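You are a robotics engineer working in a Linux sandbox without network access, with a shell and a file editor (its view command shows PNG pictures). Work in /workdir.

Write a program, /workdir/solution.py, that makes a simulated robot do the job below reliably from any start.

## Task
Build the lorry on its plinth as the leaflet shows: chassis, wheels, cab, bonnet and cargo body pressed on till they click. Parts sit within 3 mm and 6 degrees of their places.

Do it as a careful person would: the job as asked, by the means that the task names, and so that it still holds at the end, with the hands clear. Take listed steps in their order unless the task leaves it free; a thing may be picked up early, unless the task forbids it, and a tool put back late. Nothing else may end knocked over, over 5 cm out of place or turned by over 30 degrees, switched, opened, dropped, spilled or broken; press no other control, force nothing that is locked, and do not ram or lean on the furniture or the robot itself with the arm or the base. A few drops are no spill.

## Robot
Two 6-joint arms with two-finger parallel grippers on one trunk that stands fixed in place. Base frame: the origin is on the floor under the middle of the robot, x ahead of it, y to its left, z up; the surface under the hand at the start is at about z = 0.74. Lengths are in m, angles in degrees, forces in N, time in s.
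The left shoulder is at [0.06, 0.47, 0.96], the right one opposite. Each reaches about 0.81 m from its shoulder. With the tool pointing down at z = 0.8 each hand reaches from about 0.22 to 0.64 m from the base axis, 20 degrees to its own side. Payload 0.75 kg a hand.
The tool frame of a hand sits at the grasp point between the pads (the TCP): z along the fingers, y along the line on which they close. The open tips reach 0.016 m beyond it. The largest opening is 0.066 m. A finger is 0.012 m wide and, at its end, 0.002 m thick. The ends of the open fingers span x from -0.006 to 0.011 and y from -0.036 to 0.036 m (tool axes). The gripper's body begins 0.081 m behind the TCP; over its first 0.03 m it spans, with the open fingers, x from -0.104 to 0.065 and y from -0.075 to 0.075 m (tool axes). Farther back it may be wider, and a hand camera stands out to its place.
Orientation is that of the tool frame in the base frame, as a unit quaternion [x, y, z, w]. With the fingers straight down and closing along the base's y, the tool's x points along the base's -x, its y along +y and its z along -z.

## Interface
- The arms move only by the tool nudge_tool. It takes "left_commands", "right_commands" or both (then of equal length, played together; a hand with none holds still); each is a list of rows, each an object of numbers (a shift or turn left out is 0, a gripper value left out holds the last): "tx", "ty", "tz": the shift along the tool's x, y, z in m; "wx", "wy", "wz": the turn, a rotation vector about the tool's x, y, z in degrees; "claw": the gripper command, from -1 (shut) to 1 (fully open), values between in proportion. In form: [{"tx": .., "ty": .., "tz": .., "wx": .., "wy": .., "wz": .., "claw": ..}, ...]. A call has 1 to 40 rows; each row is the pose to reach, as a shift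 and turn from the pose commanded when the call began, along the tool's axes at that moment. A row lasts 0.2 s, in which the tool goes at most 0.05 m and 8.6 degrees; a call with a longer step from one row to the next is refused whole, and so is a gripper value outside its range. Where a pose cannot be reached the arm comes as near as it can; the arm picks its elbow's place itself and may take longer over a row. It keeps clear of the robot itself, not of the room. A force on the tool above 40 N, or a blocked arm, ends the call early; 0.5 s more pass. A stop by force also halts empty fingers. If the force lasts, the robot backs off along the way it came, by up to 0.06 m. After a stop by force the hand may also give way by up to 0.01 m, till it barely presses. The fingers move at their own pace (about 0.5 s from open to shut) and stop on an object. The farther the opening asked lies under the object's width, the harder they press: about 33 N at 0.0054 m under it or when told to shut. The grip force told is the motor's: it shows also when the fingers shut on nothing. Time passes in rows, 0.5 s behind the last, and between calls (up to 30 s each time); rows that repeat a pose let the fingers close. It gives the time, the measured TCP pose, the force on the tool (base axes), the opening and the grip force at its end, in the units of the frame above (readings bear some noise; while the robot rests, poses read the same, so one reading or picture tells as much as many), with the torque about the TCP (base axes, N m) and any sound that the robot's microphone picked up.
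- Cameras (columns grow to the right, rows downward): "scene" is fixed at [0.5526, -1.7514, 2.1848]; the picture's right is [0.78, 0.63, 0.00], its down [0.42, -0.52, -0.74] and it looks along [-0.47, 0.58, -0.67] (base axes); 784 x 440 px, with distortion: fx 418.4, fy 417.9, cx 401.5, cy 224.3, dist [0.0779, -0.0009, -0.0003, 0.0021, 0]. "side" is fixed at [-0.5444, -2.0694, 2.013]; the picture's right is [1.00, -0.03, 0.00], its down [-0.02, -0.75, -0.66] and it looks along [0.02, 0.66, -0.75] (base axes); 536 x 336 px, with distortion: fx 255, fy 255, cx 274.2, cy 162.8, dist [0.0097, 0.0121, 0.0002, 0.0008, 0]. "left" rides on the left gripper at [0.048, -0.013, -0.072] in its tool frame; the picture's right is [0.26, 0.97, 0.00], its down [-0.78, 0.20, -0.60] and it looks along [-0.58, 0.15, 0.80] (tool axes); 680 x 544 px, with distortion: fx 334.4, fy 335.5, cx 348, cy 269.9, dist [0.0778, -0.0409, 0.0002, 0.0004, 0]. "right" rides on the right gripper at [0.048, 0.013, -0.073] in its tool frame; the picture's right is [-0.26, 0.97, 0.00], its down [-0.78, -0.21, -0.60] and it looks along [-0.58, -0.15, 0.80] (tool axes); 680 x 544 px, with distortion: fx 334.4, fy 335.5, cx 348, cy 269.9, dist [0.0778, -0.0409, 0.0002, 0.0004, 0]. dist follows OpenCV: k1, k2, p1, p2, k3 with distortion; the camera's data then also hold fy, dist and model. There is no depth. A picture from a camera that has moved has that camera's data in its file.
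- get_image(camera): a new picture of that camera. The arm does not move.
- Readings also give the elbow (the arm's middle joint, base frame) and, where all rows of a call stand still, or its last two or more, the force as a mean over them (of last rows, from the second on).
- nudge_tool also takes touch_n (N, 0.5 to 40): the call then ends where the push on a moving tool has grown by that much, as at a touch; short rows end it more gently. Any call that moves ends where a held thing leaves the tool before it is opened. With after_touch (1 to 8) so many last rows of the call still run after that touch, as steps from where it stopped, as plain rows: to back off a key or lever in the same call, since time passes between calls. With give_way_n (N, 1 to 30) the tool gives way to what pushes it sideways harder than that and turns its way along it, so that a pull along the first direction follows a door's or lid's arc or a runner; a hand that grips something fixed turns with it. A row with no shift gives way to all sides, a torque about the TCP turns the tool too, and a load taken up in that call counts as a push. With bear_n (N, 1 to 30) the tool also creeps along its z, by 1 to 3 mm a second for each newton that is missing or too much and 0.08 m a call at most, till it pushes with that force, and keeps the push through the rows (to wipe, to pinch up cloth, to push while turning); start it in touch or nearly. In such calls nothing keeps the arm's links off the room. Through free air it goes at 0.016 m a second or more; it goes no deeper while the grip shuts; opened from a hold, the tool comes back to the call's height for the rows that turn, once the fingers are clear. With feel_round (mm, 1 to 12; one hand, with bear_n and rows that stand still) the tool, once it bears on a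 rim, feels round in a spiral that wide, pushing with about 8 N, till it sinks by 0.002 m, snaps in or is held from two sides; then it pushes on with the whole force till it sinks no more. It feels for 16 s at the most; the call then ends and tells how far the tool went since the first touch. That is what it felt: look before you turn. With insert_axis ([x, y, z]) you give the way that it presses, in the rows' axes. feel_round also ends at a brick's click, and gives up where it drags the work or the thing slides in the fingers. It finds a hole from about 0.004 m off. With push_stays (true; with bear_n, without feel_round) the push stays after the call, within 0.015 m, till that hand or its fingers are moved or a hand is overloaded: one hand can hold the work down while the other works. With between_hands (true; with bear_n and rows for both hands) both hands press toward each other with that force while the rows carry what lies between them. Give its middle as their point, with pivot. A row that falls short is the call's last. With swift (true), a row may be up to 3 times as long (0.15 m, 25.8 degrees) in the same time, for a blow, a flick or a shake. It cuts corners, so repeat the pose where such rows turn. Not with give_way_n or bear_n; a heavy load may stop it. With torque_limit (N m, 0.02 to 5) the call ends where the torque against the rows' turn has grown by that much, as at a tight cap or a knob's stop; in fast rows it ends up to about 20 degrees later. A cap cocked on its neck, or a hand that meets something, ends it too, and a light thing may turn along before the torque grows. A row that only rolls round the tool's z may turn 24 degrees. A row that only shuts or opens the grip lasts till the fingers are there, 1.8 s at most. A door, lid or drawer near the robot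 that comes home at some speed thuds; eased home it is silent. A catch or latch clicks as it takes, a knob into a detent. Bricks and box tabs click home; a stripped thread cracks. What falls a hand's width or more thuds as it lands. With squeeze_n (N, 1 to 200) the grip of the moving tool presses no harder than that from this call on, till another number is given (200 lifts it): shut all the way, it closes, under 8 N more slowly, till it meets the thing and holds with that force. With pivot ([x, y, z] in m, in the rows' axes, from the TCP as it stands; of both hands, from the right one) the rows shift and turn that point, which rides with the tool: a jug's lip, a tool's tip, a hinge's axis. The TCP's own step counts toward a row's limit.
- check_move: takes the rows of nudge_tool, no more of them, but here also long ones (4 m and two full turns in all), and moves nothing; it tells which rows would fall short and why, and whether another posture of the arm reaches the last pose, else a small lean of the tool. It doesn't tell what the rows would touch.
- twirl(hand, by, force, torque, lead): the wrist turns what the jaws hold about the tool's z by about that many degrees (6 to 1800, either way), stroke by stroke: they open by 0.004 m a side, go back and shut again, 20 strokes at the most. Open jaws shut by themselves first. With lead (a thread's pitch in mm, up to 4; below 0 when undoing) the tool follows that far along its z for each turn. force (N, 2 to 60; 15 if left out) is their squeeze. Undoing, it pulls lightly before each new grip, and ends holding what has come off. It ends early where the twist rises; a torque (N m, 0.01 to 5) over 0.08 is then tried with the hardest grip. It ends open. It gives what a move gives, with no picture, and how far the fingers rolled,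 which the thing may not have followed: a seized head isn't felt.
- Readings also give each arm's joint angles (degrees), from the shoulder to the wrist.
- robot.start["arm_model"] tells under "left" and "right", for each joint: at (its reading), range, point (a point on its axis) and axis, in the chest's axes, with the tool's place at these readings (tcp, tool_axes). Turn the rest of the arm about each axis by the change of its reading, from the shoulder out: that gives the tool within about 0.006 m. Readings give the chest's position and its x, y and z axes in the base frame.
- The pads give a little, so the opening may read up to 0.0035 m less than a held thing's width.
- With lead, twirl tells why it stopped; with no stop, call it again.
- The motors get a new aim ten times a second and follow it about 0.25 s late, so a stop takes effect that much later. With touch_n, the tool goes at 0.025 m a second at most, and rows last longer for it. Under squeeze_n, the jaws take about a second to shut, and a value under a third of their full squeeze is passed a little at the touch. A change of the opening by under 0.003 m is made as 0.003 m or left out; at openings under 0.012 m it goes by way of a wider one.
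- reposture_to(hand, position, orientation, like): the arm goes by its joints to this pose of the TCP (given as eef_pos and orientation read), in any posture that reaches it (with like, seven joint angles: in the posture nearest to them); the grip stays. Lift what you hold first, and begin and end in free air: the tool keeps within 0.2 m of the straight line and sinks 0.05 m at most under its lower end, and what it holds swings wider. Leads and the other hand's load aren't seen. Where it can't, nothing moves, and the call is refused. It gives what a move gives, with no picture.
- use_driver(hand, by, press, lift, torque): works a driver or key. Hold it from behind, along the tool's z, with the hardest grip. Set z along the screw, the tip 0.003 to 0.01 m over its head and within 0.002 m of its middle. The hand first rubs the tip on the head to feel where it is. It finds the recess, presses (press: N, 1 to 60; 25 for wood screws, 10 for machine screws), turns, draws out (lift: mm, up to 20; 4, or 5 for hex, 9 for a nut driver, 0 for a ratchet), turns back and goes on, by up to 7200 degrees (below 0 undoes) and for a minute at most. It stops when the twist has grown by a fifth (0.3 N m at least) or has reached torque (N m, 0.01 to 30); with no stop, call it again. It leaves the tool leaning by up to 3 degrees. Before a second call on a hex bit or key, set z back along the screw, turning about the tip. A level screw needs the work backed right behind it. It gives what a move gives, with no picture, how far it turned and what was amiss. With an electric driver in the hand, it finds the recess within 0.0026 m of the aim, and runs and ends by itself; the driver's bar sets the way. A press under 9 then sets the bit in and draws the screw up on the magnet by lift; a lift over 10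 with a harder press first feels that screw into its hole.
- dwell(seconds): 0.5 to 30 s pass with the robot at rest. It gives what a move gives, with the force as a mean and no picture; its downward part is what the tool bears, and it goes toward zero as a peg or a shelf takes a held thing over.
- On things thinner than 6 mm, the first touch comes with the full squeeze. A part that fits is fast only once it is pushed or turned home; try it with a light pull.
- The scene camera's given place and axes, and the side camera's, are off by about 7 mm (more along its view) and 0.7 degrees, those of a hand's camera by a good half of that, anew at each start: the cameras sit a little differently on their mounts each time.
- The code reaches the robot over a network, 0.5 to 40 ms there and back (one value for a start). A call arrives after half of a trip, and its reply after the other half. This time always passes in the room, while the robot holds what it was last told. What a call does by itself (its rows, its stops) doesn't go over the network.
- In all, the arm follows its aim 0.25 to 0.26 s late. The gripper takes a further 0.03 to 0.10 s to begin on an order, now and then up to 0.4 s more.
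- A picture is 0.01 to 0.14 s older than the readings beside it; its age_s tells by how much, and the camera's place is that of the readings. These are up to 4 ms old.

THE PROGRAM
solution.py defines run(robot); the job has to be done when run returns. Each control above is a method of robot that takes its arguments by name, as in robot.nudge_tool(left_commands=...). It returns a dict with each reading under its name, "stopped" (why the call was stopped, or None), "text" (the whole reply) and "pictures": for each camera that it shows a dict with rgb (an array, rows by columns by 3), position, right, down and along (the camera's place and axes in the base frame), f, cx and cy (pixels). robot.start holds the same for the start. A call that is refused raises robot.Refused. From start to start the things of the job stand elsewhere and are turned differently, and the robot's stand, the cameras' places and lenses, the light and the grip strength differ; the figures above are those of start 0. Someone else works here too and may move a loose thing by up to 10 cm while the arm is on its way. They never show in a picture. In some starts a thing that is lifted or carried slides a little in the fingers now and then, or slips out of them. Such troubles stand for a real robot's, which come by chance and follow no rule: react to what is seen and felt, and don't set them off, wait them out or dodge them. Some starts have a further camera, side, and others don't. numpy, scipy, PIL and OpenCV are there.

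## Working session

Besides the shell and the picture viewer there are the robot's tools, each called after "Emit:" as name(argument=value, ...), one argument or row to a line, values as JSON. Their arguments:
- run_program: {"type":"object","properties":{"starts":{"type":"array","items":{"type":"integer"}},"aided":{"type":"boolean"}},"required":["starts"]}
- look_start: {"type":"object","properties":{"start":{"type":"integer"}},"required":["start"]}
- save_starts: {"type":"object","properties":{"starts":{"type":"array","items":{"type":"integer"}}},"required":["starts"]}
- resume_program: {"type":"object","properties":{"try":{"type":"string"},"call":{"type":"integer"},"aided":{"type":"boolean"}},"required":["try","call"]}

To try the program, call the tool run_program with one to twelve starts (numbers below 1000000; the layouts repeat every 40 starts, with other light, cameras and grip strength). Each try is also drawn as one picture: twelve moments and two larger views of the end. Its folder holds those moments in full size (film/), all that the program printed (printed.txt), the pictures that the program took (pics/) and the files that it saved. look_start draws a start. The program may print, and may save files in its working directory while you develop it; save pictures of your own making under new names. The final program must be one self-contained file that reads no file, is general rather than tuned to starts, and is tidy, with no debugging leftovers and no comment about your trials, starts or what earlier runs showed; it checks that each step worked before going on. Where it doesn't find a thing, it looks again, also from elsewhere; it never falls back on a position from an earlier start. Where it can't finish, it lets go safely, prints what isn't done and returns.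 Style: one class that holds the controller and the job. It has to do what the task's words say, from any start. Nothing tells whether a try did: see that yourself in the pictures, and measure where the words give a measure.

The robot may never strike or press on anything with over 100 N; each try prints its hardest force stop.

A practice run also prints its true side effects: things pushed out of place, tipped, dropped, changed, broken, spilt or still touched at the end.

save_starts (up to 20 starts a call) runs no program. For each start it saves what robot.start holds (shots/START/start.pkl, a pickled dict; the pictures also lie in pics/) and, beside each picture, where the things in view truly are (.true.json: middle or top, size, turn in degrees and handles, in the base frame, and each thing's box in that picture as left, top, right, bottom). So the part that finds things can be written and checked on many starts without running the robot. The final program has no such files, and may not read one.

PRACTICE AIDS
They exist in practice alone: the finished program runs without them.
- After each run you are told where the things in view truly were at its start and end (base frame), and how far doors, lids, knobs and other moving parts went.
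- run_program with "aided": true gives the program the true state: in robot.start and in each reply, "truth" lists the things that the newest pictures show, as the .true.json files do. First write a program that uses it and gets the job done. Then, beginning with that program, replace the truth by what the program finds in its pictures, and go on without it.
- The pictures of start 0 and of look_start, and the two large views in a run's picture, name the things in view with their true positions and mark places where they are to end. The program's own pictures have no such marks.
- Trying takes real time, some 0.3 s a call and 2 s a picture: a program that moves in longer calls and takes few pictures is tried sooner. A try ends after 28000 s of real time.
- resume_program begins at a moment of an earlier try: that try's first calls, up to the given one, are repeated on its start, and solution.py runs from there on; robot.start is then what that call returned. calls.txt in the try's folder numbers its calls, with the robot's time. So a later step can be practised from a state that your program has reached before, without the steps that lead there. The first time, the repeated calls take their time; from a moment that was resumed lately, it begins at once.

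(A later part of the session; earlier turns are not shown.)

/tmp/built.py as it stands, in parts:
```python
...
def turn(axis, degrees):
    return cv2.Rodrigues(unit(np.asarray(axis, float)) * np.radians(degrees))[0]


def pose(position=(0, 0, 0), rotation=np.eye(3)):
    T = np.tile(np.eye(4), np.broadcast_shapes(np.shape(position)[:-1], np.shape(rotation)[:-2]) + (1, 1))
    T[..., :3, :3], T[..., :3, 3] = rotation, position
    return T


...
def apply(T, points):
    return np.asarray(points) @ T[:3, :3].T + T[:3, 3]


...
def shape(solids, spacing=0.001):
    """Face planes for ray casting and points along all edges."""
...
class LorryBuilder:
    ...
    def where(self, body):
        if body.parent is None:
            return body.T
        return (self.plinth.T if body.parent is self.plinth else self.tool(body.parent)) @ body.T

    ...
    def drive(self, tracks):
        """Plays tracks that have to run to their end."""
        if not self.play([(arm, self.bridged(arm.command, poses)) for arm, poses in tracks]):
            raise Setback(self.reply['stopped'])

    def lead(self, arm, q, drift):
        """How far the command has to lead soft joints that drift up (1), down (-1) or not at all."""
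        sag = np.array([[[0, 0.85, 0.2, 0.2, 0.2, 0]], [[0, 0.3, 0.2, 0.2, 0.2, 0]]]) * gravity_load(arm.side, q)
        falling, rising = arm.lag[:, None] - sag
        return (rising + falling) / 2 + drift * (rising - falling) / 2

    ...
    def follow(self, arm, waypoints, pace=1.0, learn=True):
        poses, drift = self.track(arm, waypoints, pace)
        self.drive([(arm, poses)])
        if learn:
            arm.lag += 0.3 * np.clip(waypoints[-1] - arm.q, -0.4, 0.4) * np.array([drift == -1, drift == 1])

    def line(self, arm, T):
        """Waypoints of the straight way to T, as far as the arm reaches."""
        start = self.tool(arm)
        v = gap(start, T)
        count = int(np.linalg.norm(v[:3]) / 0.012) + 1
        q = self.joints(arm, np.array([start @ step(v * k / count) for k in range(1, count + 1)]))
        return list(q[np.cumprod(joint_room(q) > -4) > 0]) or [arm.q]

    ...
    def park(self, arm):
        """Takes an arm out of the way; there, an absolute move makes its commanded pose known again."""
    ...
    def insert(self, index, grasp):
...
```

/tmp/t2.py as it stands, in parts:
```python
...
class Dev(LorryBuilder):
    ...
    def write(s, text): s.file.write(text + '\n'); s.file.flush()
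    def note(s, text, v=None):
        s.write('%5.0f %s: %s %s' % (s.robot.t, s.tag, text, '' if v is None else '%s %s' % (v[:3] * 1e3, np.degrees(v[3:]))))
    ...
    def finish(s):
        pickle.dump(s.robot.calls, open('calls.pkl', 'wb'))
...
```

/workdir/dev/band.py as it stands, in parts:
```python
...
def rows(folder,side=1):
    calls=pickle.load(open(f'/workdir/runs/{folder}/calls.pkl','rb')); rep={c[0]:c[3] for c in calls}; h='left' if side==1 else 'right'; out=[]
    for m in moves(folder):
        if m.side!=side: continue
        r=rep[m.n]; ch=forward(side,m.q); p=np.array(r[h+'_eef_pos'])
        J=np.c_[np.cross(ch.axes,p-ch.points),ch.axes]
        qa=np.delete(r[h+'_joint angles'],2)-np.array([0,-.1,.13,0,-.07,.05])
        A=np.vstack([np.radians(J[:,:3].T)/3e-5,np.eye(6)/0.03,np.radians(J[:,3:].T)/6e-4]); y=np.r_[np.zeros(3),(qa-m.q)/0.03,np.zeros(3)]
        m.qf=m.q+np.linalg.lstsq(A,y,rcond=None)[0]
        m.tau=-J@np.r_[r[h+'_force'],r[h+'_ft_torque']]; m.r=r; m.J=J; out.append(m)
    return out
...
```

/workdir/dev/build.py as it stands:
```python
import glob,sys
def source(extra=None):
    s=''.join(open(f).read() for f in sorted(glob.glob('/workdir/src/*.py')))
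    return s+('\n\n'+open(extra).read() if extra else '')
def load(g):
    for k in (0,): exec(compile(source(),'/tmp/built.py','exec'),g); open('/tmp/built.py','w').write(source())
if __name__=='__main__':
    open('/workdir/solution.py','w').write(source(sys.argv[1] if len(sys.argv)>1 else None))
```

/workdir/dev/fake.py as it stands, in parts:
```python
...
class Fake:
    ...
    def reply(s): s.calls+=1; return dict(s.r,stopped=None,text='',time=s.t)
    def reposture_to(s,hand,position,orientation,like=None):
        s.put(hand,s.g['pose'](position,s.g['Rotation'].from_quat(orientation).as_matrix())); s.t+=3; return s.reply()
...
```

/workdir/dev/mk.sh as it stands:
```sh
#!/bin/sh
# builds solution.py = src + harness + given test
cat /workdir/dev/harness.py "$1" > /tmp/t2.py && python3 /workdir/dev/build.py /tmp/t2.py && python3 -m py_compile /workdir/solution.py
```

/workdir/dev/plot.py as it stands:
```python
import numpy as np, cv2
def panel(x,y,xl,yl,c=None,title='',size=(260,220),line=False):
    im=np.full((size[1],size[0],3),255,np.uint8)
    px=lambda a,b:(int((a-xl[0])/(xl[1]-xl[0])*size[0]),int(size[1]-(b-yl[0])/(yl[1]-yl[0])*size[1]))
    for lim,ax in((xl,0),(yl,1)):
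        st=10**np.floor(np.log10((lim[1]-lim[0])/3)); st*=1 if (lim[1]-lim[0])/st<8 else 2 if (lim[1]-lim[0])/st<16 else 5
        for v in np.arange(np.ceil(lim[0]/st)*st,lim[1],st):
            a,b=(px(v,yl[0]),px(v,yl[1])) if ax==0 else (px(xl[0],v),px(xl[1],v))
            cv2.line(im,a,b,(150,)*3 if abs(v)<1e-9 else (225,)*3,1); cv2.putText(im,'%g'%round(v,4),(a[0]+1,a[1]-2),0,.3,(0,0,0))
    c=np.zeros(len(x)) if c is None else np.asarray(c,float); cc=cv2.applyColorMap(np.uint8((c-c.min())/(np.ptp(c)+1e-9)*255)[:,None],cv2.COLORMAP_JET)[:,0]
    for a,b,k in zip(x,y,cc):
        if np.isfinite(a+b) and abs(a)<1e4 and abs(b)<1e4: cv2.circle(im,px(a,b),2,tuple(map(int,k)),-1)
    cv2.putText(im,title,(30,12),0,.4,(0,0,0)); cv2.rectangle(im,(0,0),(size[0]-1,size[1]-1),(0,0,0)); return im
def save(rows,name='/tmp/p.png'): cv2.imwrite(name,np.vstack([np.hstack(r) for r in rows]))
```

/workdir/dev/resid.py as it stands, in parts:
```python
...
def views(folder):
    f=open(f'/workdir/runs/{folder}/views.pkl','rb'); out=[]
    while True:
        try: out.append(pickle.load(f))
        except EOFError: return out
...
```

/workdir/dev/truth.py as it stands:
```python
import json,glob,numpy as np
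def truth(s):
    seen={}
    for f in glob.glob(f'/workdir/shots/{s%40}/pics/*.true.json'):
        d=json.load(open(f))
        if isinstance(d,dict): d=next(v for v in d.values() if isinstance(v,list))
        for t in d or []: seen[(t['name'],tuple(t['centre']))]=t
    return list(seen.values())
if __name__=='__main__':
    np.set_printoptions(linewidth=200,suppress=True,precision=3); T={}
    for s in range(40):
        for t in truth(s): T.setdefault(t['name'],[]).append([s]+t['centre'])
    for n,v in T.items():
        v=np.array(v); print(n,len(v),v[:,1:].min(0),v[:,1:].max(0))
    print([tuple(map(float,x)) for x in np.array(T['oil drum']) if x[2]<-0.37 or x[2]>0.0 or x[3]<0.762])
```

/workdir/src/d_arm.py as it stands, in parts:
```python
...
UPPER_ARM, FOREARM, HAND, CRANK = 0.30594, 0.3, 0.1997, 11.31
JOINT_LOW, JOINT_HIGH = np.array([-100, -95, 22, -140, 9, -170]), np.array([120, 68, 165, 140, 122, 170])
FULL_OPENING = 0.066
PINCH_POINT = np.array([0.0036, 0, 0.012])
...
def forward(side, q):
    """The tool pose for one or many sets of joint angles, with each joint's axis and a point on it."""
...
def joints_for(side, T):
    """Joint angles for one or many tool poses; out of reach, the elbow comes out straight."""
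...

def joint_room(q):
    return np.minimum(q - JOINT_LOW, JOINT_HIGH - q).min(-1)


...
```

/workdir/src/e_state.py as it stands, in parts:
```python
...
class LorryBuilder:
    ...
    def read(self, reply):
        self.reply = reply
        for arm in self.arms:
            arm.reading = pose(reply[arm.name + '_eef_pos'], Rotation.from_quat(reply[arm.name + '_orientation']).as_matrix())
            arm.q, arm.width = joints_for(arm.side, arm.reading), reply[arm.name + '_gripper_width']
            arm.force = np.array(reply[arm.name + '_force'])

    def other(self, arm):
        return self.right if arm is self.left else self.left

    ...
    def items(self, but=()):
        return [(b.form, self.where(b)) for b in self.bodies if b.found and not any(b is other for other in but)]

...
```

View /tmp/p.png

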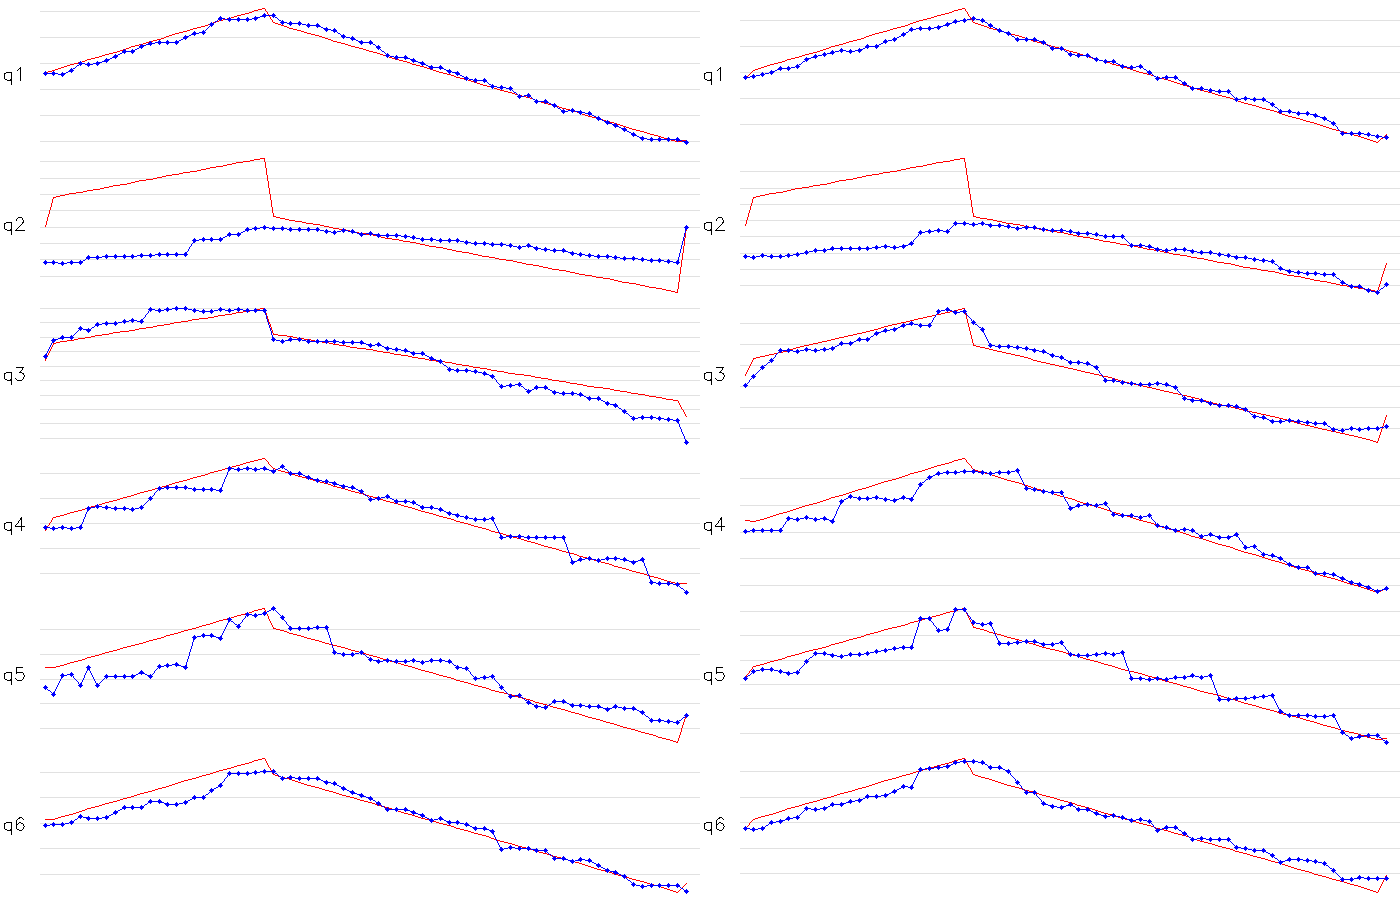

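```bash
cd /workdir/dev && cat > /tmp/p.py <<'E'
import sys; sys.path.insert(0,'/workdir/dev')
from band import *
from plot import *
from scipy.optimize import least_squares
R=[]
for side in (1,-1):
    E=[];D=[];N=[];G=[]
    for i,f in enumerate(('014_start5','014_start17','014_start28')):
        M=rows(f,side)[-91:]
        for a,m in zip(M,M[1:]):
            if len(m.c)>=3: E.append(m.c[0]-a.qf); D.append(m.qf-a.qf); N.append(len(m.c)); G.append(i)
    E,D,N,G=map(np.array,(E,D,N,G)); print(side,len(E),M[0].q.round(0),M[-1].q.round(0)); R.append([])
    for j in range(6):
        def lin(p): return E@p[:6]+p[6]
        def f(p):
            x=lin(p); return np.sign(x)*np.maximum(np.abs(x)-p[7],0)+0.05*x
        p=np.r_[np.eye(6)[j],-np.median(E[:,j]),[.15,1,.2,.1,.2,.2][j]]
        s=least_squares(lambda p:f(p)-D[:,j],p,loss='soft_l1',f_scale=.05); r=f(s.x)-D[:,j]
        print('  q%d'%(j+1),' '.join('%6.2f'%x for x in s.x),' rms %.3f mad %.3f  sd %.3f'%(r.std(),np.median(np.abs(r))*1.48,D[:,j].std()))
        L=[.6,2,1.2,.8,1,.8][j]; R[-1].append(panel(lin(s.x),D[:,j],(-L,L),(-1,1),G,'q%d'%(j+1),size=(235,260)))
save(R)
E
OMP_NUM_THREADS=1 python3 /tmp/p.py
```

```text
1 207 [ 54.  36.  66.  -9.  89. -34.] [ 56.  30.  91.  -6.  80. -35.]
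  q1   0.76   0.01   0.01   0.15  -0.04   0.00   0.02   0.11  rms 0.067 mad 0.042  sd 0.098
  q2   0.10   0.60   0.03  -0.21  -0.08   0.16   0.78   0.67  rms 0.186 mad 0.053  sd 0.269
  q3   0.07   0.01   0.56   0.13  -0.02  -0.06   2.09   1.96  rms 0.174 mad 0.161  sd 0.249
  q4   0.04  -0.02  -0.02   0.63  -0.10  -0.00  -0.00   0.07  rms 0.075 mad 0.063  sd 0.090
  q5  -0.07   0.02  -0.01  -0.10   0.76   0.07   0.01   0.11  rms 0.113 mad 0.095  sd 0.163
  q6  -0.03  -0.00   0.01  -0.01  -0.00   0.51  -0.06   0.04  rms 0.095 mad 0.086  sd 0.122
-1 207 [42. 39. 56. -3. 74. 13.] [39. 43. 62. -5. 68. 13.]
  q1   0.58  -0.01   0.01   0.06  -0.00  -0.00  -0.06   0.05  rms 0.053 mad 0.044  sd 0.092
  q2  -0.05   0.79   0.10   0.47  -0.32  -0.03   1.42   1.06  rms 0.328 mad 0.059  sd 0.394
  q3   0.28  -0.03   0.40  -0.07  -0.18   0.33  -0.04   0.06  rms 0.848 mad 0.261  sd 0.864
  q4  -0.00   0.00  -0.01   0.16   0.03  -0.02   0.01  -0.00  rms 0.084 mad 0.072  sd 0.091
  q5  -0.25   0.04   0.02  -0.13   0.51  -0.19   0.15  -0.02  rms 0.455 mad 0.252  sd 0.492
  q6   0.14   0.00  -0.03   0.25   0.08   0.80   0.00   0.12  rms 0.123 mad 0.093  sd 0.153
```

View /tmp/p.png

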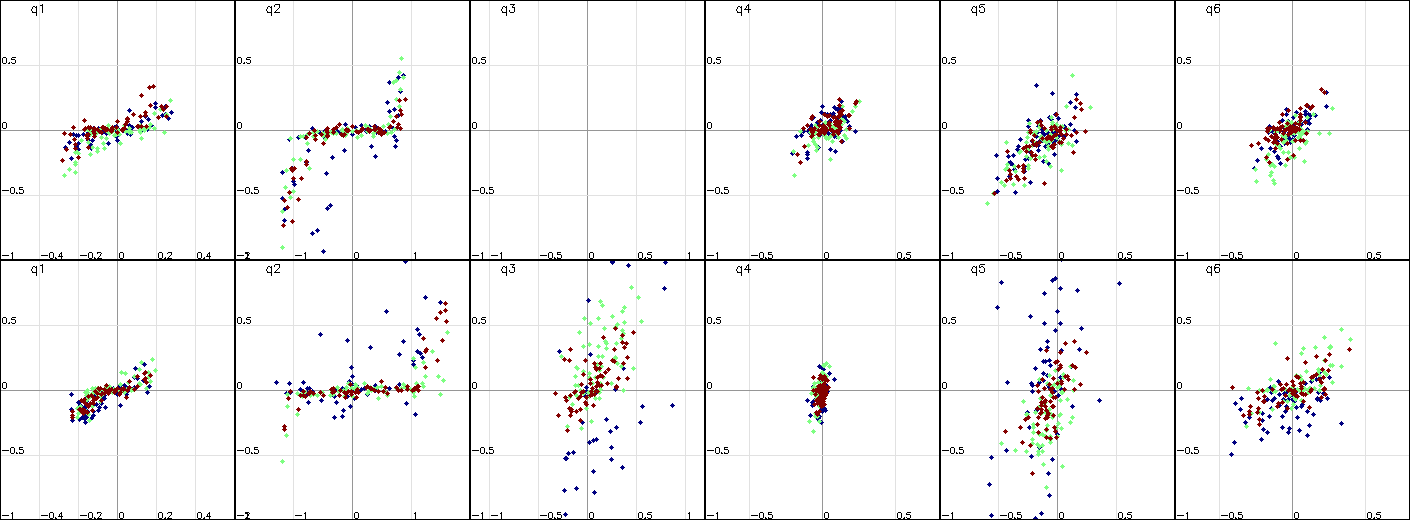

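```bash
cd /workdir && python3 - <<'E'
import re
s=open('src/e_state.py').read()
old=s[s.index("            arm.reading = pose("):s.index("    def other(self")]
new='''            arm.reading = pose(reply[arm.name + '_eef_pos'], Rotation.from_quat(reply[arm.name + '_orientation']).as_matrix())
            arm.q = fused(arm.side, arm.reading, np.delete(reply[arm.name + '_joint angles'], 2) - JOINT_ZERO)
            arm.width, arm.force = reply[arm.name + '_gripper_width'], np.array(reply[arm.name + '_force'])

'''
open('src/e_state.py','w').write(s.replace(old,new))
s=open('src/d_arm.py').read()
s=s.replace('''def joint_room(q):''','''def point_rates(side, q, point):
    """How far a point in the tool's axes moves, and how far the tool turns, for a degree of each joint."""
    chain = forward(side, q)
    return np.radians(np.c_[np.cross(chain.axes, apply(chain.tool, point) - chain.points), chain.axes].T)


def fused(side, T, angles):
    """The joint angles that best fit a rounded tool pose and rounded joint readings."""
    q = joints_for(side, T)
    rates = point_rates(side, q, np.zeros(3)) * np.repeat([1000, 50], 3)[:, None]
    return q + np.linalg.solve(rates.T @ rates + np.eye(6), np.clip(angles - q, -0.3, 0.3))


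def joint_room(q):''').replace("FULL_OPENING = 0.066","JOINT_ZERO = np.array([0, -0.1, 0.13, 0, -0.07, 0.05])\nFULL_OPENING = 0.066")
open('src/d_arm.py','w').write(s)
E
cd dev && cat > /tmp/p.py <<'E'
import sys; sys.path.insert(0,'/workdir/dev')
from fric import *
for f in ('013_start5','013_start17'):
  calls=pickle.load(open(f'/workdir/runs/{f}/calls.pkl','rb'))
  for h,side in (('left',1),('right',-1)):
    Q=np.array([joints_for(side,pose(r[h+'_eef_pos'],Rotation.from_quat(r[h+'_orientation']).as_matrix())) for *_,r in calls]); A=np.array([np.delete(r[h+'_joint angles'],2) for *_,r in calls])
    keep=np.r_[True,np.abs(np.diff(Q,axis=0)).max(1)>1]; d=(A-Q)[keep]; Q=Q[keep]
    print(f,h,len(d),np.round(d.mean(0),3),np.round(d.std(0),3),'corr q3',np.round(np.polyfit(1/np.sin(np.radians(Q[:,2]-CRANK)),d[:,2],1),3))
f=open('/workdir/runs/013_start5/views.pkl','rb'); n,pic,snap,tag=pickle.load(f); print({k:v for k,v in pic.items()})
import json; d=json.load(open('/workdir/shots/5/pics/000_left.json')); print(d)
st=pickle.load(open('/workdir/shots/5/start.pkl','rb')); print(st['arm_model']['left'])
E
OMP_NUM_THREADS=1 python3 /tmp/p.py
```

```text
013_start5 left 116 [-0.01  0.08 -0.11  0.01  0.05 -0.06] [0.04 0.05 0.07 0.08 0.09 0.08] corr q3 [-0.05 -0.06]
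013_start5 right 37 [ 0.    0.08 -0.1  -0.    0.02 -0.03] [0.04 0.06 0.08 0.1  0.11 0.11] corr q3 [-0.12  0.04]
013_start17 left 173 [-0.    0.09 -0.11  0.    0.03 -0.06] [0.04 0.06 0.1  0.07 0.1  0.08] corr q3 [ 0.   -0.11]
013_start17 right 73 [-0.01  0.1  -0.13  0.    0.06 -0.06] [0.04 0.06 0.1  0.08 0.09 0.08] corr q3 [-0.04 -0.08]
{'position': array([0.27, 0.34, 1.15]), 'right': array([0.24, 0.97, 0.09]), 'down': array([ 0.76, -0.24,  0.6 ]), 'along': array([ 0.6 , -0.07, -0.8 ]), 'f': 334.4, 'cx': 348.0, 'cy': 269.9, 'fy': 335.5, 'dist': array([ 0.08, -0.04,  0.  ,  0.  ,  0.  ]), 'model': 'radial', 'age_s': 0.021, 'rgb': 4}
{'position': [0.2832, 0.3383, 1.1076], 'right': [-0.2554, 0.9668, 0.0063], 'down': [0.7815, 0.2026, 0.5902], 'along': [0.5693, 0.1557, -0.8072], 'f': 334.4, 'cx': 348.0, 'cy': 269.9, 'fy': 335.5, 'dist': [0.0778, -0.0409, 0.0002, 0.0004, 0], 'model': 'radial', 'age_s': 0.015}
{'at': [23.62, -11.23, 0.0, 107.3, -0.04, 84.51, 23.55], 'range': [[-175.0, 175.0], [-104.0, 70.0], [0.0, 0.0], [2.0, 178.0], [-175.0, 175.0], [-105.0, 126.0], [-175.0, 175.0]], 'point': [[0.06, 0.47, -0.048], [0.06, 0.47, 0.0], [0.06, 0.47, 0.0], [0.06, 0.47, 0.3059], [0.2422, 0.3903, 0.2847], [0.3333, 0.3505, 0.2741], [0.3324, 0.351, 0.1694]], 'axis': [[0.0, 0.0, -1.0], [0.4006, 0.9162, 0.0], [0.0, 0.0, 0.0], [0.4006, 0.9162, 0.0], [-0.9111, 0.3984, 0.1057], [0.4007, 0.9162, 0.0007], [0.009, -0.0047, 0.9999]], 'slides': [False, False, False, False, False, False, False], 'tcp': [0.3316, 0.3514, 0.0744], 'tool_axes': [[-1.0, 0.0004, 0.0082], [0.0005, 1.0, 0.0047], [-0.0082, 0.0047, -1.0]]}
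```

```bash
cd /workdir && sed -i 's/^JOINT_ZERO = .*/JOINT_ZERO = np.array([0, 0.09, -0.11, 0, 0.04, -0.06])/' src/d_arm.py && grep -n "JOINT_ZERO" src/*.py && sed -i 's/-np.array(\[0,-.1,.13,0,-.07,.05\])/-JOINT_ZERO/' dev/band.py
cat > dev/t_servo.py <<'E'
def run(robot):
    b = Dev(robot)
    for arm in b.arms: b.park(arm)
    random = np.random.default_rng(int(abs(robot.start['left_eef_pos'][0] * 1e4 + robot.start['right_eef_pos'][1] * 1e4)))
    HALF = np.array([0.2, 1.1, 0.25, 0.22, 0.35, 0.25]); RATE = np.array([.12, .045, .12, .12, .12, .12]); P = np.array([0, 0, 0.03]); out = []
    def tip(arm, q): return apply(forward(arm.side, q).tool, P)
    for trial in range(24):
        variant = trial % 4
        goals = []
        for arm in b.arms:
            while True:
                az, reach = random.uniform(-25, 5), random.uniform(0.46, 0.6)
                T = pose(np.array([0.06, 0.47 * arm.side, 0.9]) + turn(Z, az * arm.side) @ X * reach, turn(Z, az * arm.side) @ turn(X, random.uniform(-20, 20)) @ turn(Y, 180 - random.uniform(0, 30)) @ turn(Z, random.uniform(-100, 100)))
                if joint_room(joints_for(arm.side, pose(Z * 0.02) @ T)) > 12: break
            if trial % 4: T = arm.T0
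            arm.T0 = T; goals.append(T)
            b.follow(arm, [joints_for(arm.side, pose(Z * 0.02 + random.normal(size=3) * 0.002) @ T)])
            b.follow(arm, b.line(arm, T), 0.4); b.follow(arm, b.line(arm, T), 0.4)
        st = [Record(target=apply(T, P), c=arm.q + b.lead(arm, arm.q[None], np.zeros((1, 6)))[0], mid=b.lead(arm, arm.q[None], np.zeros((1, 6)))[0], q=arm.q, rows=[], extra=np.zeros(6)) for arm, T in zip(b.arms, goals)]
        for k in range(24):
            tracks = []
            for arm, s in zip(b.arms, st):
                J = point_rates(arm.side, arm.q, P)[:3]; err = s.target - tip(arm, arm.q)
                want = np.r_[err[:2], np.clip(err[2], -0.0003, 0.0003) * 0.5 if k < 12 else -0.0004]
                if variant == 0:
                    w = HALF * RATE; dq = w ** 2 * (J.T @ np.linalg.solve(J * w ** 2 @ J.T, want))
                    u = dq / w / 1.4; u /= max(1, np.abs(u).max() / 0.7); s.c = arm.q + s.mid + u * HALF
                else:
                    w = np.array([0.01, 0.5, 0.01, 1, 1, 0.01]) if variant in (1, 2) else np.array([0.4, 0.5, 0.3, 1, 1, 0.01])
                    dq = w ** 2 * (J.T @ np.linalg.solve(J * w ** 2 @ J.T, want))
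                    if variant == 1:
                        s.c = s.c + 0.6 * dq
                    else:
                        moved = np.abs(arm.q - s.q) > 0.06
                        s.extra = np.where(moved | (s.extra * dq < 0), 0, s.extra) + 0.4 * dq
                        s.c = np.where(w > 0.1, arm.q + s.mid + np.clip(dq / 0.05, -1, 1) * HALF * 0.45 + s.extra, s.c)
                    s.c[1] = arm.q[1] + s.mid[1] + HALF[1] * (0.8 if k >= 12 else np.clip(dq[1] / 0.03, -0.6, 0.6))
                s.q = arm.q; s.rows.append(np.r_[-err, arm.q, s.c - s.mid - arm.q])
                tracks.append((arm, [forward(arm.side, s.c).tool]))
            b.drive(tracks)
        out += [(variant, arm.side, np.array(s.rows), arm.lag.copy()) for arm, s in zip(b.arms, st)]
        pickle.dump(out, open('servo.pkl', 'wb'))
    b.finish()
E
sh dev/mk.sh dev/t_servo.py && echo built
```

```text
src/d_arm.py:8:JOINT_ZERO = np.array([0, 0.09, -0.11, 0, 0.04, -0.06])
src/e_state.py:63:            arm.q = fused(arm.side, arm.reading, np.delete(reply[arm.name + '_joint angles'], 2) - JOINT_ZERO)
built
```

Emit:
run_program(
  starts=[5,17,28,13],
)

```text
start 5: the program ran to its end; ended at 626 s after 722 calls; force stops 0; side effects: none; picture: runs/015_start5/film.png
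truly, at the start (base frame, m): slate plinth middle [0.4, 0.106, 0.768], turned -94.0 degrees; lorry engine middle [0.267, 0.415, 0.765], turned 78.0 degrees; lorry radiator middle [0.383, 0.549, 0.762], turned 7.0 degrees; lorry seat middle [0.477, 0.524, 0.77], turned -55.0 degrees; lorry seat middle [0.459, 0.432, 0.77], turned -45.0 degrees; steering column middle [0.458, 0.373, 0.767], turned -90.0 degrees; lorry windscreen middle [0.549, -0.204, 0.767], turned -88.0 degrees; cab roof middle [0.522, -0.083, 0.756], turned -88.0 degrees; lorry fuel tank middle [0.532, 0.493, 0.763], turned -90.0 degrees; oil drum middle [0.452, -0.076, 0.769], turned -115.0 degrees; oil drum middle [0.266, -0.22, 0.769], turned 68.0 degrees; tailgate middle [0.507, -0.206, 0.761], turned -88.0 degrees; lorry chassis middle [0.408, 0.267, 0.764], turned -90.0 degrees; lorry cab middle [0.528, 0.385, 0.787], turned -90.0 degrees; lorry bonnet middle [0.377, 0.401, 0.773], turned -90.0 degrees; cargo body middle [0.284, -0.067, 0.772], turned -2.0 degrees
truly, at the end (base frame, m): slate plinth middle [0.4, 0.106, 0.768], turned -94.0 degrees; lorry engine middle [0.267, 0.415, 0.765], turned 78.0 degrees; lorry radiator middle [0.383, 0.549, 0.762], turned 7.0 degrees; lorry seat middle [0.477, 0.524, 0.77], turned -55.0 degrees; lorry seat middle [0.459, 0.432, 0.77], turned -45.0 degrees; steering column middle [0.458, 0.373, 0.767], turned -90.0 degrees; lorry windscreen middle [0.549, -0.204, 0.767], turned -88.0 degrees; cab roof middle [0.522, -0.083, 0.756], turned -88.0 degrees; lorry fuel tank middle [0.532, 0.493, 0.763], turned -90.0 degrees; oil drum middle [0.452, -0.076, 0.769], turned -115.0 degrees; oil drum middle [0.266, -0.22, 0.769], turned 68.0 degrees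; lorry chassis middle [0.408, 0.267, 0.764], turned -90.0 degrees; lorry cab middle [0.528, 0.385, 0.787], turned -90.0 degrees; lorry bonnet middle [0.377, 0.401, 0.773], turned -90.0 degrees; cargo body middle [0.284, -0.067, 0.772], turned -2.0 degrees; lorry wheel middle [0.292, 0.503, 0.774], turned 149.0 degrees

start 17: the program ran to its end; ended at 637 s after 722 calls; force stops 0; side effects: none; picture: runs/015_start17/film.png
truly, at the start (base frame, m): slate plinth middle [0.456, 0.024, 0.768], turned -88.0 degrees; lorry engine middle [0.338, 0.317, 0.765], turned -90.0 degrees; lorry radiator middle [0.341, 0.4, 0.77], turned 8.0 degrees; lorry seat middle [0.492, 0.453, 0.77], turned -63.0 degrees; lorry seat middle [0.417, 0.523, 0.753], turned -75.0 degrees; steering column middle [0.52, 0.395, 0.767], turned -110.0 degrees; lorry windscreen middle [0.6, -0.253, 0.767], turned -90.0 degrees; cab roof middle [0.578, -0.131, 0.756], turned -90.0 degrees; lorry fuel tank middle [0.582, 0.443, 0.763], turned -90.0 degrees; oil drum middle [0.505, -0.127, 0.769], turned 19.0 degrees; oil drum middle [0.338, -0.301, 0.769], turned 27.0 degrees; tailgate middle [0.558, -0.253, 0.761], turned -90.0 degrees; lorry chassis middle [0.458, 0.217, 0.764], turned -90.0 degrees; lorry cab middle [0.578, 0.335, 0.787], turned -90.0 degrees; lorry bonnet middle [0.429, 0.333, 0.773], turned 75.0 degrees; cargo body middle [0.372, -0.133, 0.772], turned -90.0 degrees
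truly, at the end (base frame, m): slate plinth middle [0.456, 0.024, 0.768], turned -88.0 degrees; lorry engine middle [0.338, 0.317, 0.765], turned -90.0 degrees; lorry radiator middle [0.341, 0.4, 0.77], turned 8.0 degrees; lorry seat middle [0.492, 0.453, 0.77], turned -63.0 degrees; lorry seat middle [0.417, 0.523, 0.753], turned -75.0 degrees; steering column middle [0.52, 0.395, 0.767], turned -110.0 degrees; lorry windscreen middle [0.6, -0.253, 0.767], turned -90.0 degrees; cab roof middle [0.578, -0.131, 0.756], turned -90.0 degrees; lorry fuel tank middle [0.582, 0.443, 0.763], turned -90.0 degrees; oil drum middle [0.338, -0.301, 0.769], turned 27.0 degrees; tailgate middle [0.558, -0.253, 0.761], turned -90.0 degrees; lorry chassis middle [0.458, 0.217, 0.764], turned -90.0 degrees; lorry cab middle [0.578, 0.335, 0.787], turned -90.0 degrees; lorry bonnet middle [0.429, 0.333, 0.773], turned 75.0 degrees; cargo body middle [0.372, -0.133, 0.772], turned -90.0 degrees; lorry wheel middle [0.342, 0.453, 0.774], turned 150.0 degrees

start 28: the program ran to its end; ended at 638 s after 722 calls; force stops 0; side effects: none; picture: runs/015_start28/film.png
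truly, at the start (base frame, m): slate plinth middle [0.37, 0.053, 0.768], turned -91.0 degrees; lorry engine middle [0.231, 0.327, 0.765], turned -168.0 degrees; lorry radiator middle [0.324, 0.295, 0.77], turned 169.0 degrees; lorry seat middle [0.293, 0.491, 0.77], turned 179.0 degrees; lorry seat middle [0.421, 0.504, 0.767], turned -52.0 degrees; steering column middle [0.352, 0.498, 0.759], turned -168.0 degrees; lorry windscreen middle [0.499, -0.252, 0.767], turned -91.0 degrees; cab roof middle [0.468, -0.121, 0.756], turned -102.0 degrees; lorry fuel tank middle [0.482, 0.443, 0.763], turned -90.0 degrees; oil drum middle [0.369, -0.072, 0.769], turned -15.0 degrees; oil drum middle [0.453, -0.363, 0.769], turned -135.0 degrees; tailgate middle [0.457, -0.251, 0.761], turned -91.0 degrees; lorry chassis middle [0.358, 0.217, 0.764], turned -90.0 degrees; lorry cab middle [0.478, 0.335, 0.787], turned -90.0 degrees; lorry bonnet middle [0.326, 0.389, 0.773], turned -5.0 degrees; cargo body middle [0.272, -0.129, 0.772], turned -91.0 degrees
truly, at the end (base frame, m): slate plinth middle [0.37, 0.053, 0.768], turned -91.0 degrees; lorry engine middle [0.231, 0.327, 0.765], turned -168.0 degrees; lorry radiator middle [0.324, 0.295, 0.77], turned 169.0 degrees; lorry seat middle [0.293, 0.491, 0.77], turned 179.0 degrees; lorry seat middle [0.421, 0.504, 0.767], turned -52.0 degrees; steering column middle [0.352, 0.498, 0.759], turned -168.0 degrees; lorry fuel tank middle [0.482, 0.443, 0.763], turned -90.0 degrees; oil drum middle [0.369, -0.072, 0.769], turned -15.0 degrees; oil drum middle [0.453, -0.363, 0.769], turned -135.0 degrees; tailgate middle [0.457, -0.251, 0.761], turned -91.0 degrees; lorry chassis middle [0.358, 0.217, 0.764], turned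 -90.0 degrees; lorry cab middle [0.478, 0.335, 0.787], turned -90.0 degrees; lorry bonnet middle [0.326, 0.389, 0.773], turned -5.0 degrees; cargo body middle [0.272, -0.129, 0.772], turned -91.0 degrees; lorry wheel middle [0.242, 0.453, 0.774], turned 150.0 degrees; lorry wheel middle [0.332, 0.453, 0.774], turned 150.0 degrees

start 13: the program ran to its end; ended at 627 s after 722 calls; force stops 0; side effects: none; picture: runs/015_start13/film.png
truly, at the start (base frame, m): slate plinth middle [0.465, 0.045, 0.768], turned -90.0 degrees; lorry engine middle [0.338, 0.317, 0.765], turned -90.0 degrees; lorry radiator middle [0.353, 0.36, 0.77], turned 20.0 degrees; lorry seat middle [0.41, 0.531, 0.752], turned -1.0 degrees; lorry seat middle [0.508, 0.52, 0.752], turned -19.0 degrees; steering column middle [0.487, 0.321, 0.767], turned -177.0 degrees; lorry windscreen middle [0.592, -0.256, 0.767], turned -90.0 degrees; cab roof middle [0.57, -0.134, 0.756], turned -90.0 degrees; lorry fuel tank middle [0.616, 0.453, 0.763], turned 176.0 degrees; oil drum middle [0.511, -0.083, 0.769], turned -176.0 degrees; oil drum middle [0.526, -0.365, 0.769], turned -85.0 degrees; tailgate middle [0.55, -0.256, 0.761], turned -90.0 degrees; lorry chassis middle [0.458, 0.217, 0.764], turned -90.0 degrees; lorry cab middle [0.572, 0.328, 0.778], turned 16.0 degrees; lorry bonnet middle [0.427, 0.351, 0.773], turned -90.0 degrees; cargo body middle [0.393, -0.121, 0.772], turned -132.0 degrees
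truly, at the end (base frame, m): slate plinth middle [0.465, 0.045, 0.768], turned -90.0 degrees; lorry engine middle [0.338, 0.317, 0.765], turned -90.0 degrees; lorry radiator middle [0.353, 0.36, 0.77], turned 20.0 degrees; lorry seat middle [0.41, 0.531, 0.752], turned -1.0 degrees; lorry seat middle [0.508, 0.52, 0.752], turned -19.0 degrees; steering column middle [0.487, 0.321, 0.767], turned -177.0 degrees; lorry windscreen middle [0.592, -0.256, 0.767], turned -90.0 degrees; cab roof middle [0.57, -0.134, 0.756], turned -90.0 degrees; lorry fuel tank middle [0.616, 0.453, 0.763], turned 176.0 degrees; oil drum middle [0.511, -0.083, 0.769], turned -176.0 degrees; oil drum middle [0.526, -0.365, 0.769], turned -85.0 degrees; tailgate middle [0.55, -0.256, 0.761], turned -90.0 degrees; lorry chassis middle [0.458, 0.217, 0.764], turned -90.0 degrees; lorry cab middle [0.572, 0.328, 0.778], turned 16.0 degrees; lorry bonnet middle [0.427, 0.351, 0.773], turned -90.0 degrees; cargo body middle [0.393, -0.121, 0.772], turned -132.0 degrees
```

```bash
cd /workdir/dev && cat > servo.py <<'E'
import pickle,sys,glob,numpy as np
from plot import *
np.set_printoptions(precision=2,suppress=True,linewidth=200)
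D=sum([pickle.load(open(f,'rb')) for f in glob.glob(f'/workdir/runs/{sys.argv[1]}_start*/servo.pkl')],[])
rows=[]
for v in sorted({d[0] for d in D}):
    R=np.array([d[2] for d in D if d[0]==v]); lat=np.linalg.norm(R[:,:,:2],axis=2)*1e3; z=R[:,:,2]*1e3; ks=list(range(0,R.shape[1],2))
    print('variant',v,len(R)); print('  lat med',np.median(lat,0)[ks]); print('  lat p90',np.percentile(lat,90,axis=0)[ks]); print('  z med  ',np.median(z,0)[ks]); print('  z sd   ',z.std(0)[ks])
    ims=[]
    for Yv,yl in ((lat,(0,4)),(z,(-6,4))):
        im=panel([],[],(0,R.shape[1]),yl,np.zeros(1),'v%d'%v,size=(600,200))
        for i,y in enumerate(Yv[:24]): cv2.polylines(im,[np.int32(np.c_[np.arange(len(y))/R.shape[1]*600,200-(y-yl[0])/(yl[1]-yl[0])*200])],False,tuple(map(int,np.random.default_rng(i).integers(0,200,3))))
        ims.append(im)
    rows.append(ims)
save(rows)
E
python3 servo.py 015
```

```text
variant 0 48
  lat med [0.58 0.53 0.39 0.29 0.19 0.14 0.15 0.41 0.38 0.29 0.3  0.33]
  lat p90 [1.07 0.96 0.74 0.65 0.6  0.58 0.47 1.03 0.98 0.95 0.86 0.95]
  z med   [0.38 0.52 0.66 0.62 0.56 0.56 0.58 0.52 0.61 0.55 0.54 0.28]
  z sd    [1.08 1.   0.93 0.87 0.86 0.8  0.9  1.15 1.25 1.43 1.47 1.6 ]
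variant 1 48
  lat med [0.59 0.59 0.49 0.55 0.6  0.46 0.54 0.67 0.52 0.4  0.4  0.38]
  lat p90 [1.17 1.06 0.94 1.   1.47 1.09 1.42 1.19 1.3  1.03 1.34 1.32]
  z med   [ 0.    0.15  0.28  0.29  0.25  0.4   0.47  0.27  0.06 -0.2  -0.3  -0.55]
  z sd    [1.02 1.06 1.09 1.04 0.98 0.9  0.84 0.81 0.93 1.01 1.03 1.01]
variant 2 48
  lat med [0.64 0.6  0.44 0.35 0.48 0.38 0.38 0.6  0.54 0.42 0.38 0.43]
  lat p90 [1.09 1.1  0.85 0.99 1.2  0.97 1.23 0.95 1.06 1.07 1.08 1.3 ]
  z med   [ 0.41  0.34  0.45  0.51  0.53  0.52  0.52  0.35  0.21  0.01 -0.07 -0.21]
  z sd    [0.82 0.82 0.8  0.71 0.74 0.76 0.72 0.69 0.74 0.72 0.71 0.75]
variant 3 48
  lat med [0.68 0.53 0.51 0.37 0.32 0.29 0.38 0.48 0.4  0.35 0.29 0.27]
  lat p90 [1.43 1.12 0.9  0.77 0.8  0.8  0.75 0.92 0.82 0.71 0.81 0.65]
  z med   [ 0.33  0.34  0.34  0.45  0.39  0.52  0.42  0.51  0.14 -0.05 -0.17 -0.43]
  z sd    [0.92 0.99 0.98 0.92 0.92 0.92 1.19 1.26 1.64 1.76 1.77 1.86]
```

View /tmp/p.png

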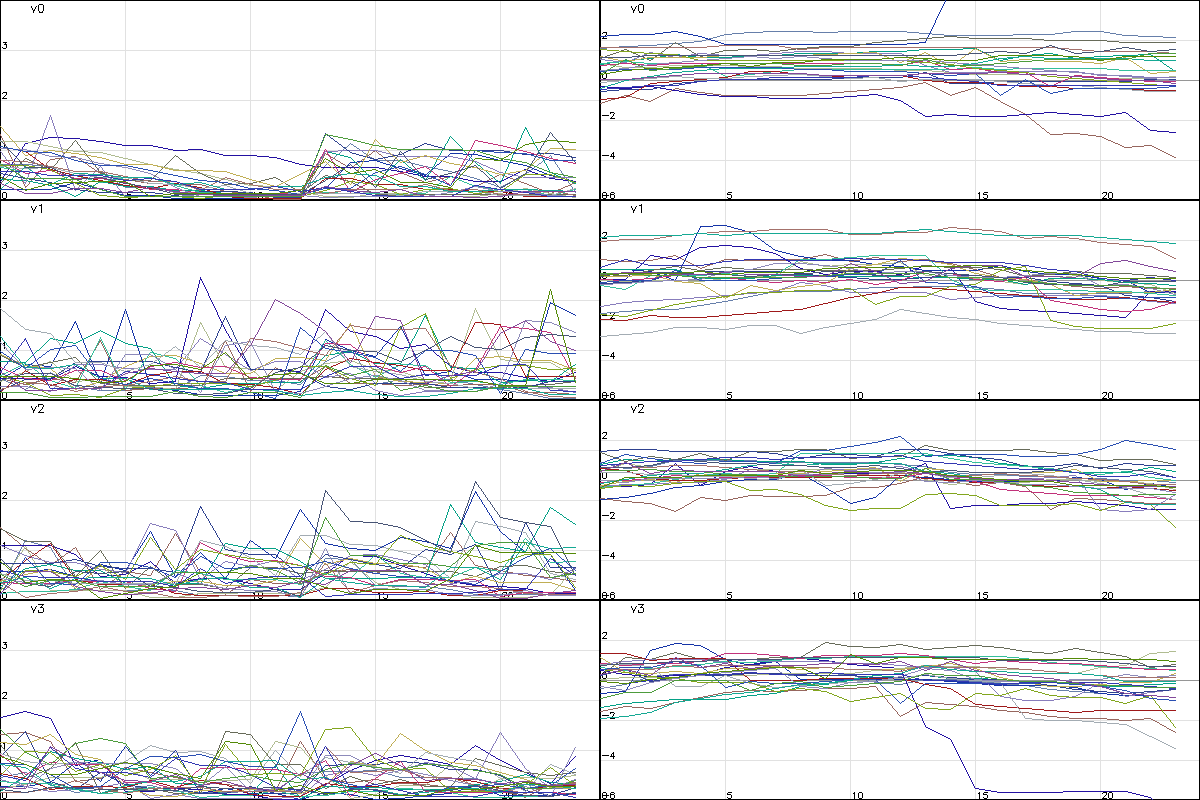

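```bash
cd /workdir/dev && cat > /tmp/p.py <<'E'
import sys; sys.path.insert(0,'/workdir/dev')
from replay import *
D=sum([pickle.load(open(f,'rb')) for f in sorted(glob.glob(f'/workdir/runs/015_start*/servo.pkl'))],[])
np.set_printoptions(precision=2,suppress=True,linewidth=200)
n=0
for v,side,R,lag in D:
    if v==0 and n<22:
        n+=1; print(side,R[12,3:9].round(0),'du',R[12,9:]-R[11,9:],'dq',R[13,3:9]-R[12,3:9],'dp',(R[13,:3]-R[12,:3])*1e3)
print(D[-1][3],D[-2][3])
E
OMP_NUM_THREADS=1 python3 /tmp/p.py
```

```text
1 [ 6. 35. 69. 10. 73. 91.] du [ 0.01  0.35  0.05 -0.    0.04  0.  ] dq [-0.02 -0.01  0.07  0.14 -0.23  0.04] dp [ 0.58 -0.37 -0.08]
-1 [ 13.  35.  74.  15.  46. -78.] du [ 0.01  0.9  -0.02  0.   -0.11  0.  ] dq [ 0.02  0.    0.01 -0.11 -0.28 -0.02] dp [ 0.93 -0.14  0.24]
1 [24. 40. 61. -8. 77. 43.] du [-0.05  0.38  0.03 -0.02  0.    0.  ] dq [-0.01  0.03 -0.08 -0.    0.16 -0.01] dp [-0.24  0.22  0.11]
-1 [ 24.  45.  53. -10.  78. -27.] du [ 0.    0.38 -0.03 -0.   -0.11  0.  ] dq [-0.02  0.02  0.11  0.02 -0.12 -0.06] dp [-0.02 -0.08 -0.8 ]
1 [ 11.  27.  86.  23.  58. -62.] du [ 0.    0.57 -0.06  0.01 -0.16  0.  ] dq [ 0.   -0.02  0.04  0.01 -0.03 -0.  ] dp [-0.1  0.  -0. ]
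-1 [15. 28. 81.  3. 62. 77.] du [ 0.    0.46 -0.    0.   -0.06  0.  ] dq [-0.01  0.02 -0.03 -0.05 -0.21  0.03] dp [ 1.   -0.    0.12]
1 [ 14.  16. 104.   0.  34.  69.] du [ 0.05  0.59  0.01  0.02 -0.03  0.  ] dq [-0.01  0.   -0.03  0.19  0.03 -0.12] dp [-0.02 -0.34  0.09]
-1 [17. 36. 70. 15. 55. 84.] du [ 0.    0.41 -0.01  0.   -0.05  0.  ] dq [-0.01 -0.04  0.24 -0.08 -0.47 -0.02] dp [ 0.77 -0.42 -0.57]
1 [ 7. 32. 74.  4. 63. 34.] du [ 0.    0.61 -0.01  0.   -0.09  0.  ] dq [-0.01 -0.    0.    0.05 -0.33 -0.  ] dp [ 1.25 -0.24  0.24]
-1 [ 20.  28.  88. -31.  40. -73.] du [-0.24  0.74 -0.3  -0.1  -0.33  0.  ] dq [-0.05  0.02 -0.04 -0.09 -0.25 -0.01] dp [1.1  0.05 0.46]
1 [18. 32. 76. 14. 61. -7.] du [ 0.    0.44 -0.    0.   -0.06  0.  ] dq [-0.    0.   -0.    0.01  0.04  0.  ] dp [-0.12  0.   -0.01]
-1 [ 29.  34.  71. -11.  74.  -5.] du [-0.    0.54 -0.    0.   -0.08  0.  ] dq [-0.    0.01  0.01  0.05 -0.11  0.  ] dp [ 0.23  0.35 -0.2 ]
1 [12. 30. 80. 16. 61. 40.] du [ 0.01  0.28  0.04 -0.    0.03  0.  ] dq [ 0.03  0.03 -0.01 -0.02 -0.48  0.01] dp [ 1.82 -0.31  0.03]
-1 [ -3.  35.  70.  14.  73. -59.] du [ 0.01  0.84 -0.05  0.   -0.2   0.  ] dq [ 0.02 -0.    0.01 -0.13 -0.2  -0.05] dp [ 0.7  -0.37 -0.11]
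1 [ 29.  20.  97. -26.  48.  13.] du [-0.05  0.44 -0.05 -0.02 -0.1   0.  ] dq [-0.01 -0.   -0.02  0.2  -0.01 -0.15] dp [-0.23 -0.37 -0.12]
-1 [ 15.  33.  73.   0.  72. -67.] du [-0.01  0.81 -0.05 -0.01 -0.2   0.  ] dq [-0.   -0.02  0.08  0.03 -0.35  0.03] dp [ 0.94  0.35 -0.19]
1 [ 15.  33.  76.   9.  45. -17.] du [ 0.    0.59 -0.02  0.   -0.08  0.  ] dq [ 0.02 -0.01  0.01 -0.07 -0.28  0.06] dp [ 0.94 -0.09  0.45]
-1 [ 24.  38.  67. -23.  64.  71.] du [-0.07  0.45  0.02 -0.02 -0.01  0.  ] dq [ 0.02 -0.02  0.01 -0.05 -0.28  0.04] dp [0.95 0.67 0.43]
1 [  3.  45.  53. -17.  71. -60.] du [-0.01  0.67 -0.05 -0.   -0.2   0.  ] dq [-0.01  0.05 -0.01 -0.03 -0.44  0.  ] dp [ 1.69 -0.02 -0.15]
-1 [  9.  42.  57. -14.  74. -35.] du [-0.01  0.27  0.02  0.    0.    0.  ] dq [ 0.01 -0.04  0.09  0.08  0.22  0.01] dp [-1.24  0.11 -0.23]
1 [  7.  39.  65. -19.  64. -50.] du [ 0.    0.18 -0.01 -0.   -0.04  0.  ] dq [ 0.   -0.01 -0.   -0.    0.   -0.  ] dp [0.  0.  0.1]
-1 [ 11.  27.  85.  24.  56. -22.] du [ 0.07  0.51 -0.03  0.03 -0.08  0.  ] dq [ 0.01  0.02 -0.02  0.01  0.01  0.  ] dp [-0.    0.1  -0.11]
[[-0.13 -1.38 -0.96 -0.11 -0.64 -0.16]
 [ 0.25  0.5   0.27  0.17  0.09  0.23]] [[-0.2  -1.87 -0.6  -0.13 -0.49 -0.27]
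 [ 0.19 -0.08  0.56  0.03  0.22  0.15]]
```

```bash
cd /workdir && cat > dev/t_servo.py <<'E'
def run(robot):
    b = Dev(robot)
    for arm in b.arms: b.park(arm)
    random = np.random.default_rng(int(abs(robot.start['left_eef_pos'][0] * 1e4 + robot.start['right_eef_pos'][1] * 1e4)))
    HALF = np.array([0.2, 1.1, 0.25, 0.22, 0.35, 0.25]); RATE = np.array([.12, .045, .12, .12, .12, .12]); P = np.array([0, 0, 0.03]); out = []
    def tip(arm, q): return apply(forward(arm.side, q).tool, P)
    def absolute(arm, c):
        arm.command = forward(arm.side, c).tool
        b.read(b.robot.reposture_to(hand=arm.name, position=arm.command[:3, 3].tolist(), like=np.insert(c + JOINT_ZERO, 2, 0).tolist(), orientation=Rotation.from_matrix(arm.command[:3, :3]).as_quat().tolist()))
    arm = b.left
    for trial in range(16):
        variant = trial % 4
        while not variant:
            az, reach = random.uniform(-25, 5), random.uniform(0.46, 0.6)
            T = pose(np.array([0.06, 0.47 * arm.side, 0.9]) + turn(Z, az * arm.side) @ X * reach, turn(Z, az * arm.side) @ turn(X, random.uniform(-20, 20)) @ turn(Y, 180 - random.uniform(0, 30)) @ turn(Z, random.uniform(-100, 100)))
            if joint_room(joints_for(arm.side, pose(Z * 0.02) @ T)) > 12: break
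        b.follow(arm, [joints_for(arm.side, pose(Z * 0.02 + random.normal(size=3) * 0.002) @ T)])
        b.follow(arm, b.line(arm, T), 0.4); b.follow(arm, b.line(arm, T), 0.4)
        target, mid, last, rows, extra = apply(T, P), b.lead(arm, arm.q[None], np.zeros((1, 6)))[0], arm.q, [], np.zeros(6)
        for k in range(32):
            J = point_rates(arm.side, arm.q, P)[:3]; err = target - tip(arm, arm.q); lateral = np.linalg.norm(err[:2])
            want = np.r_[err[:2], -0.0002 if k < 8 else -0.0012 * np.clip(1.3 - lateral / 0.0006, 0.1, 1)]
            w = np.array([0.5, 1.0, 0.3, 1, 1, 0.01]); dq = w ** 2 * (J.T @ np.linalg.solve(J * w ** 2 @ J.T, want))
            moved = np.abs(arm.q - last) > 0.07; last = arm.q
            if variant < 2:
                extra = np.where(moved, 0.5 * extra, extra) + dq * [0.2, 0.8, 0.2, 0.2, 0.2, 0.2]
                u = np.clip(dq / 0.1, -1, 1) * HALF * 0.5 + extra; u[1] = HALF[1] * 0.8 + extra[1]
            else:
                extra = np.where(moved | (extra * dq < 0), 0, extra) + dq * [0.4, 0.8, 0.4, 0.4, 0.4, 0.4]
                u = np.clip(dq / 0.05, -1, 1) * HALF * 0.45 + extra; u[1] = HALF[1] * 0.8 + extra[1]
            rows.append(np.r_[-err, arm.q, u, b.robot.t])
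            try:
                absolute(arm, arm.q + mid + u) if variant % 2 else b.drive([(arm, [forward(arm.side, arm.q + mid + u).tool])])
            except robot.Refused as e:
                b.note('refused %s' % e)
        out.append((variant, arm.side, np.array(rows), arm.lag.copy()))
        pickle.dump(out, open('servo.pkl', 'wb'))
    b.finish()
E
sh dev/mk.sh dev/t_servo.py && echo built
```

```text
built
```

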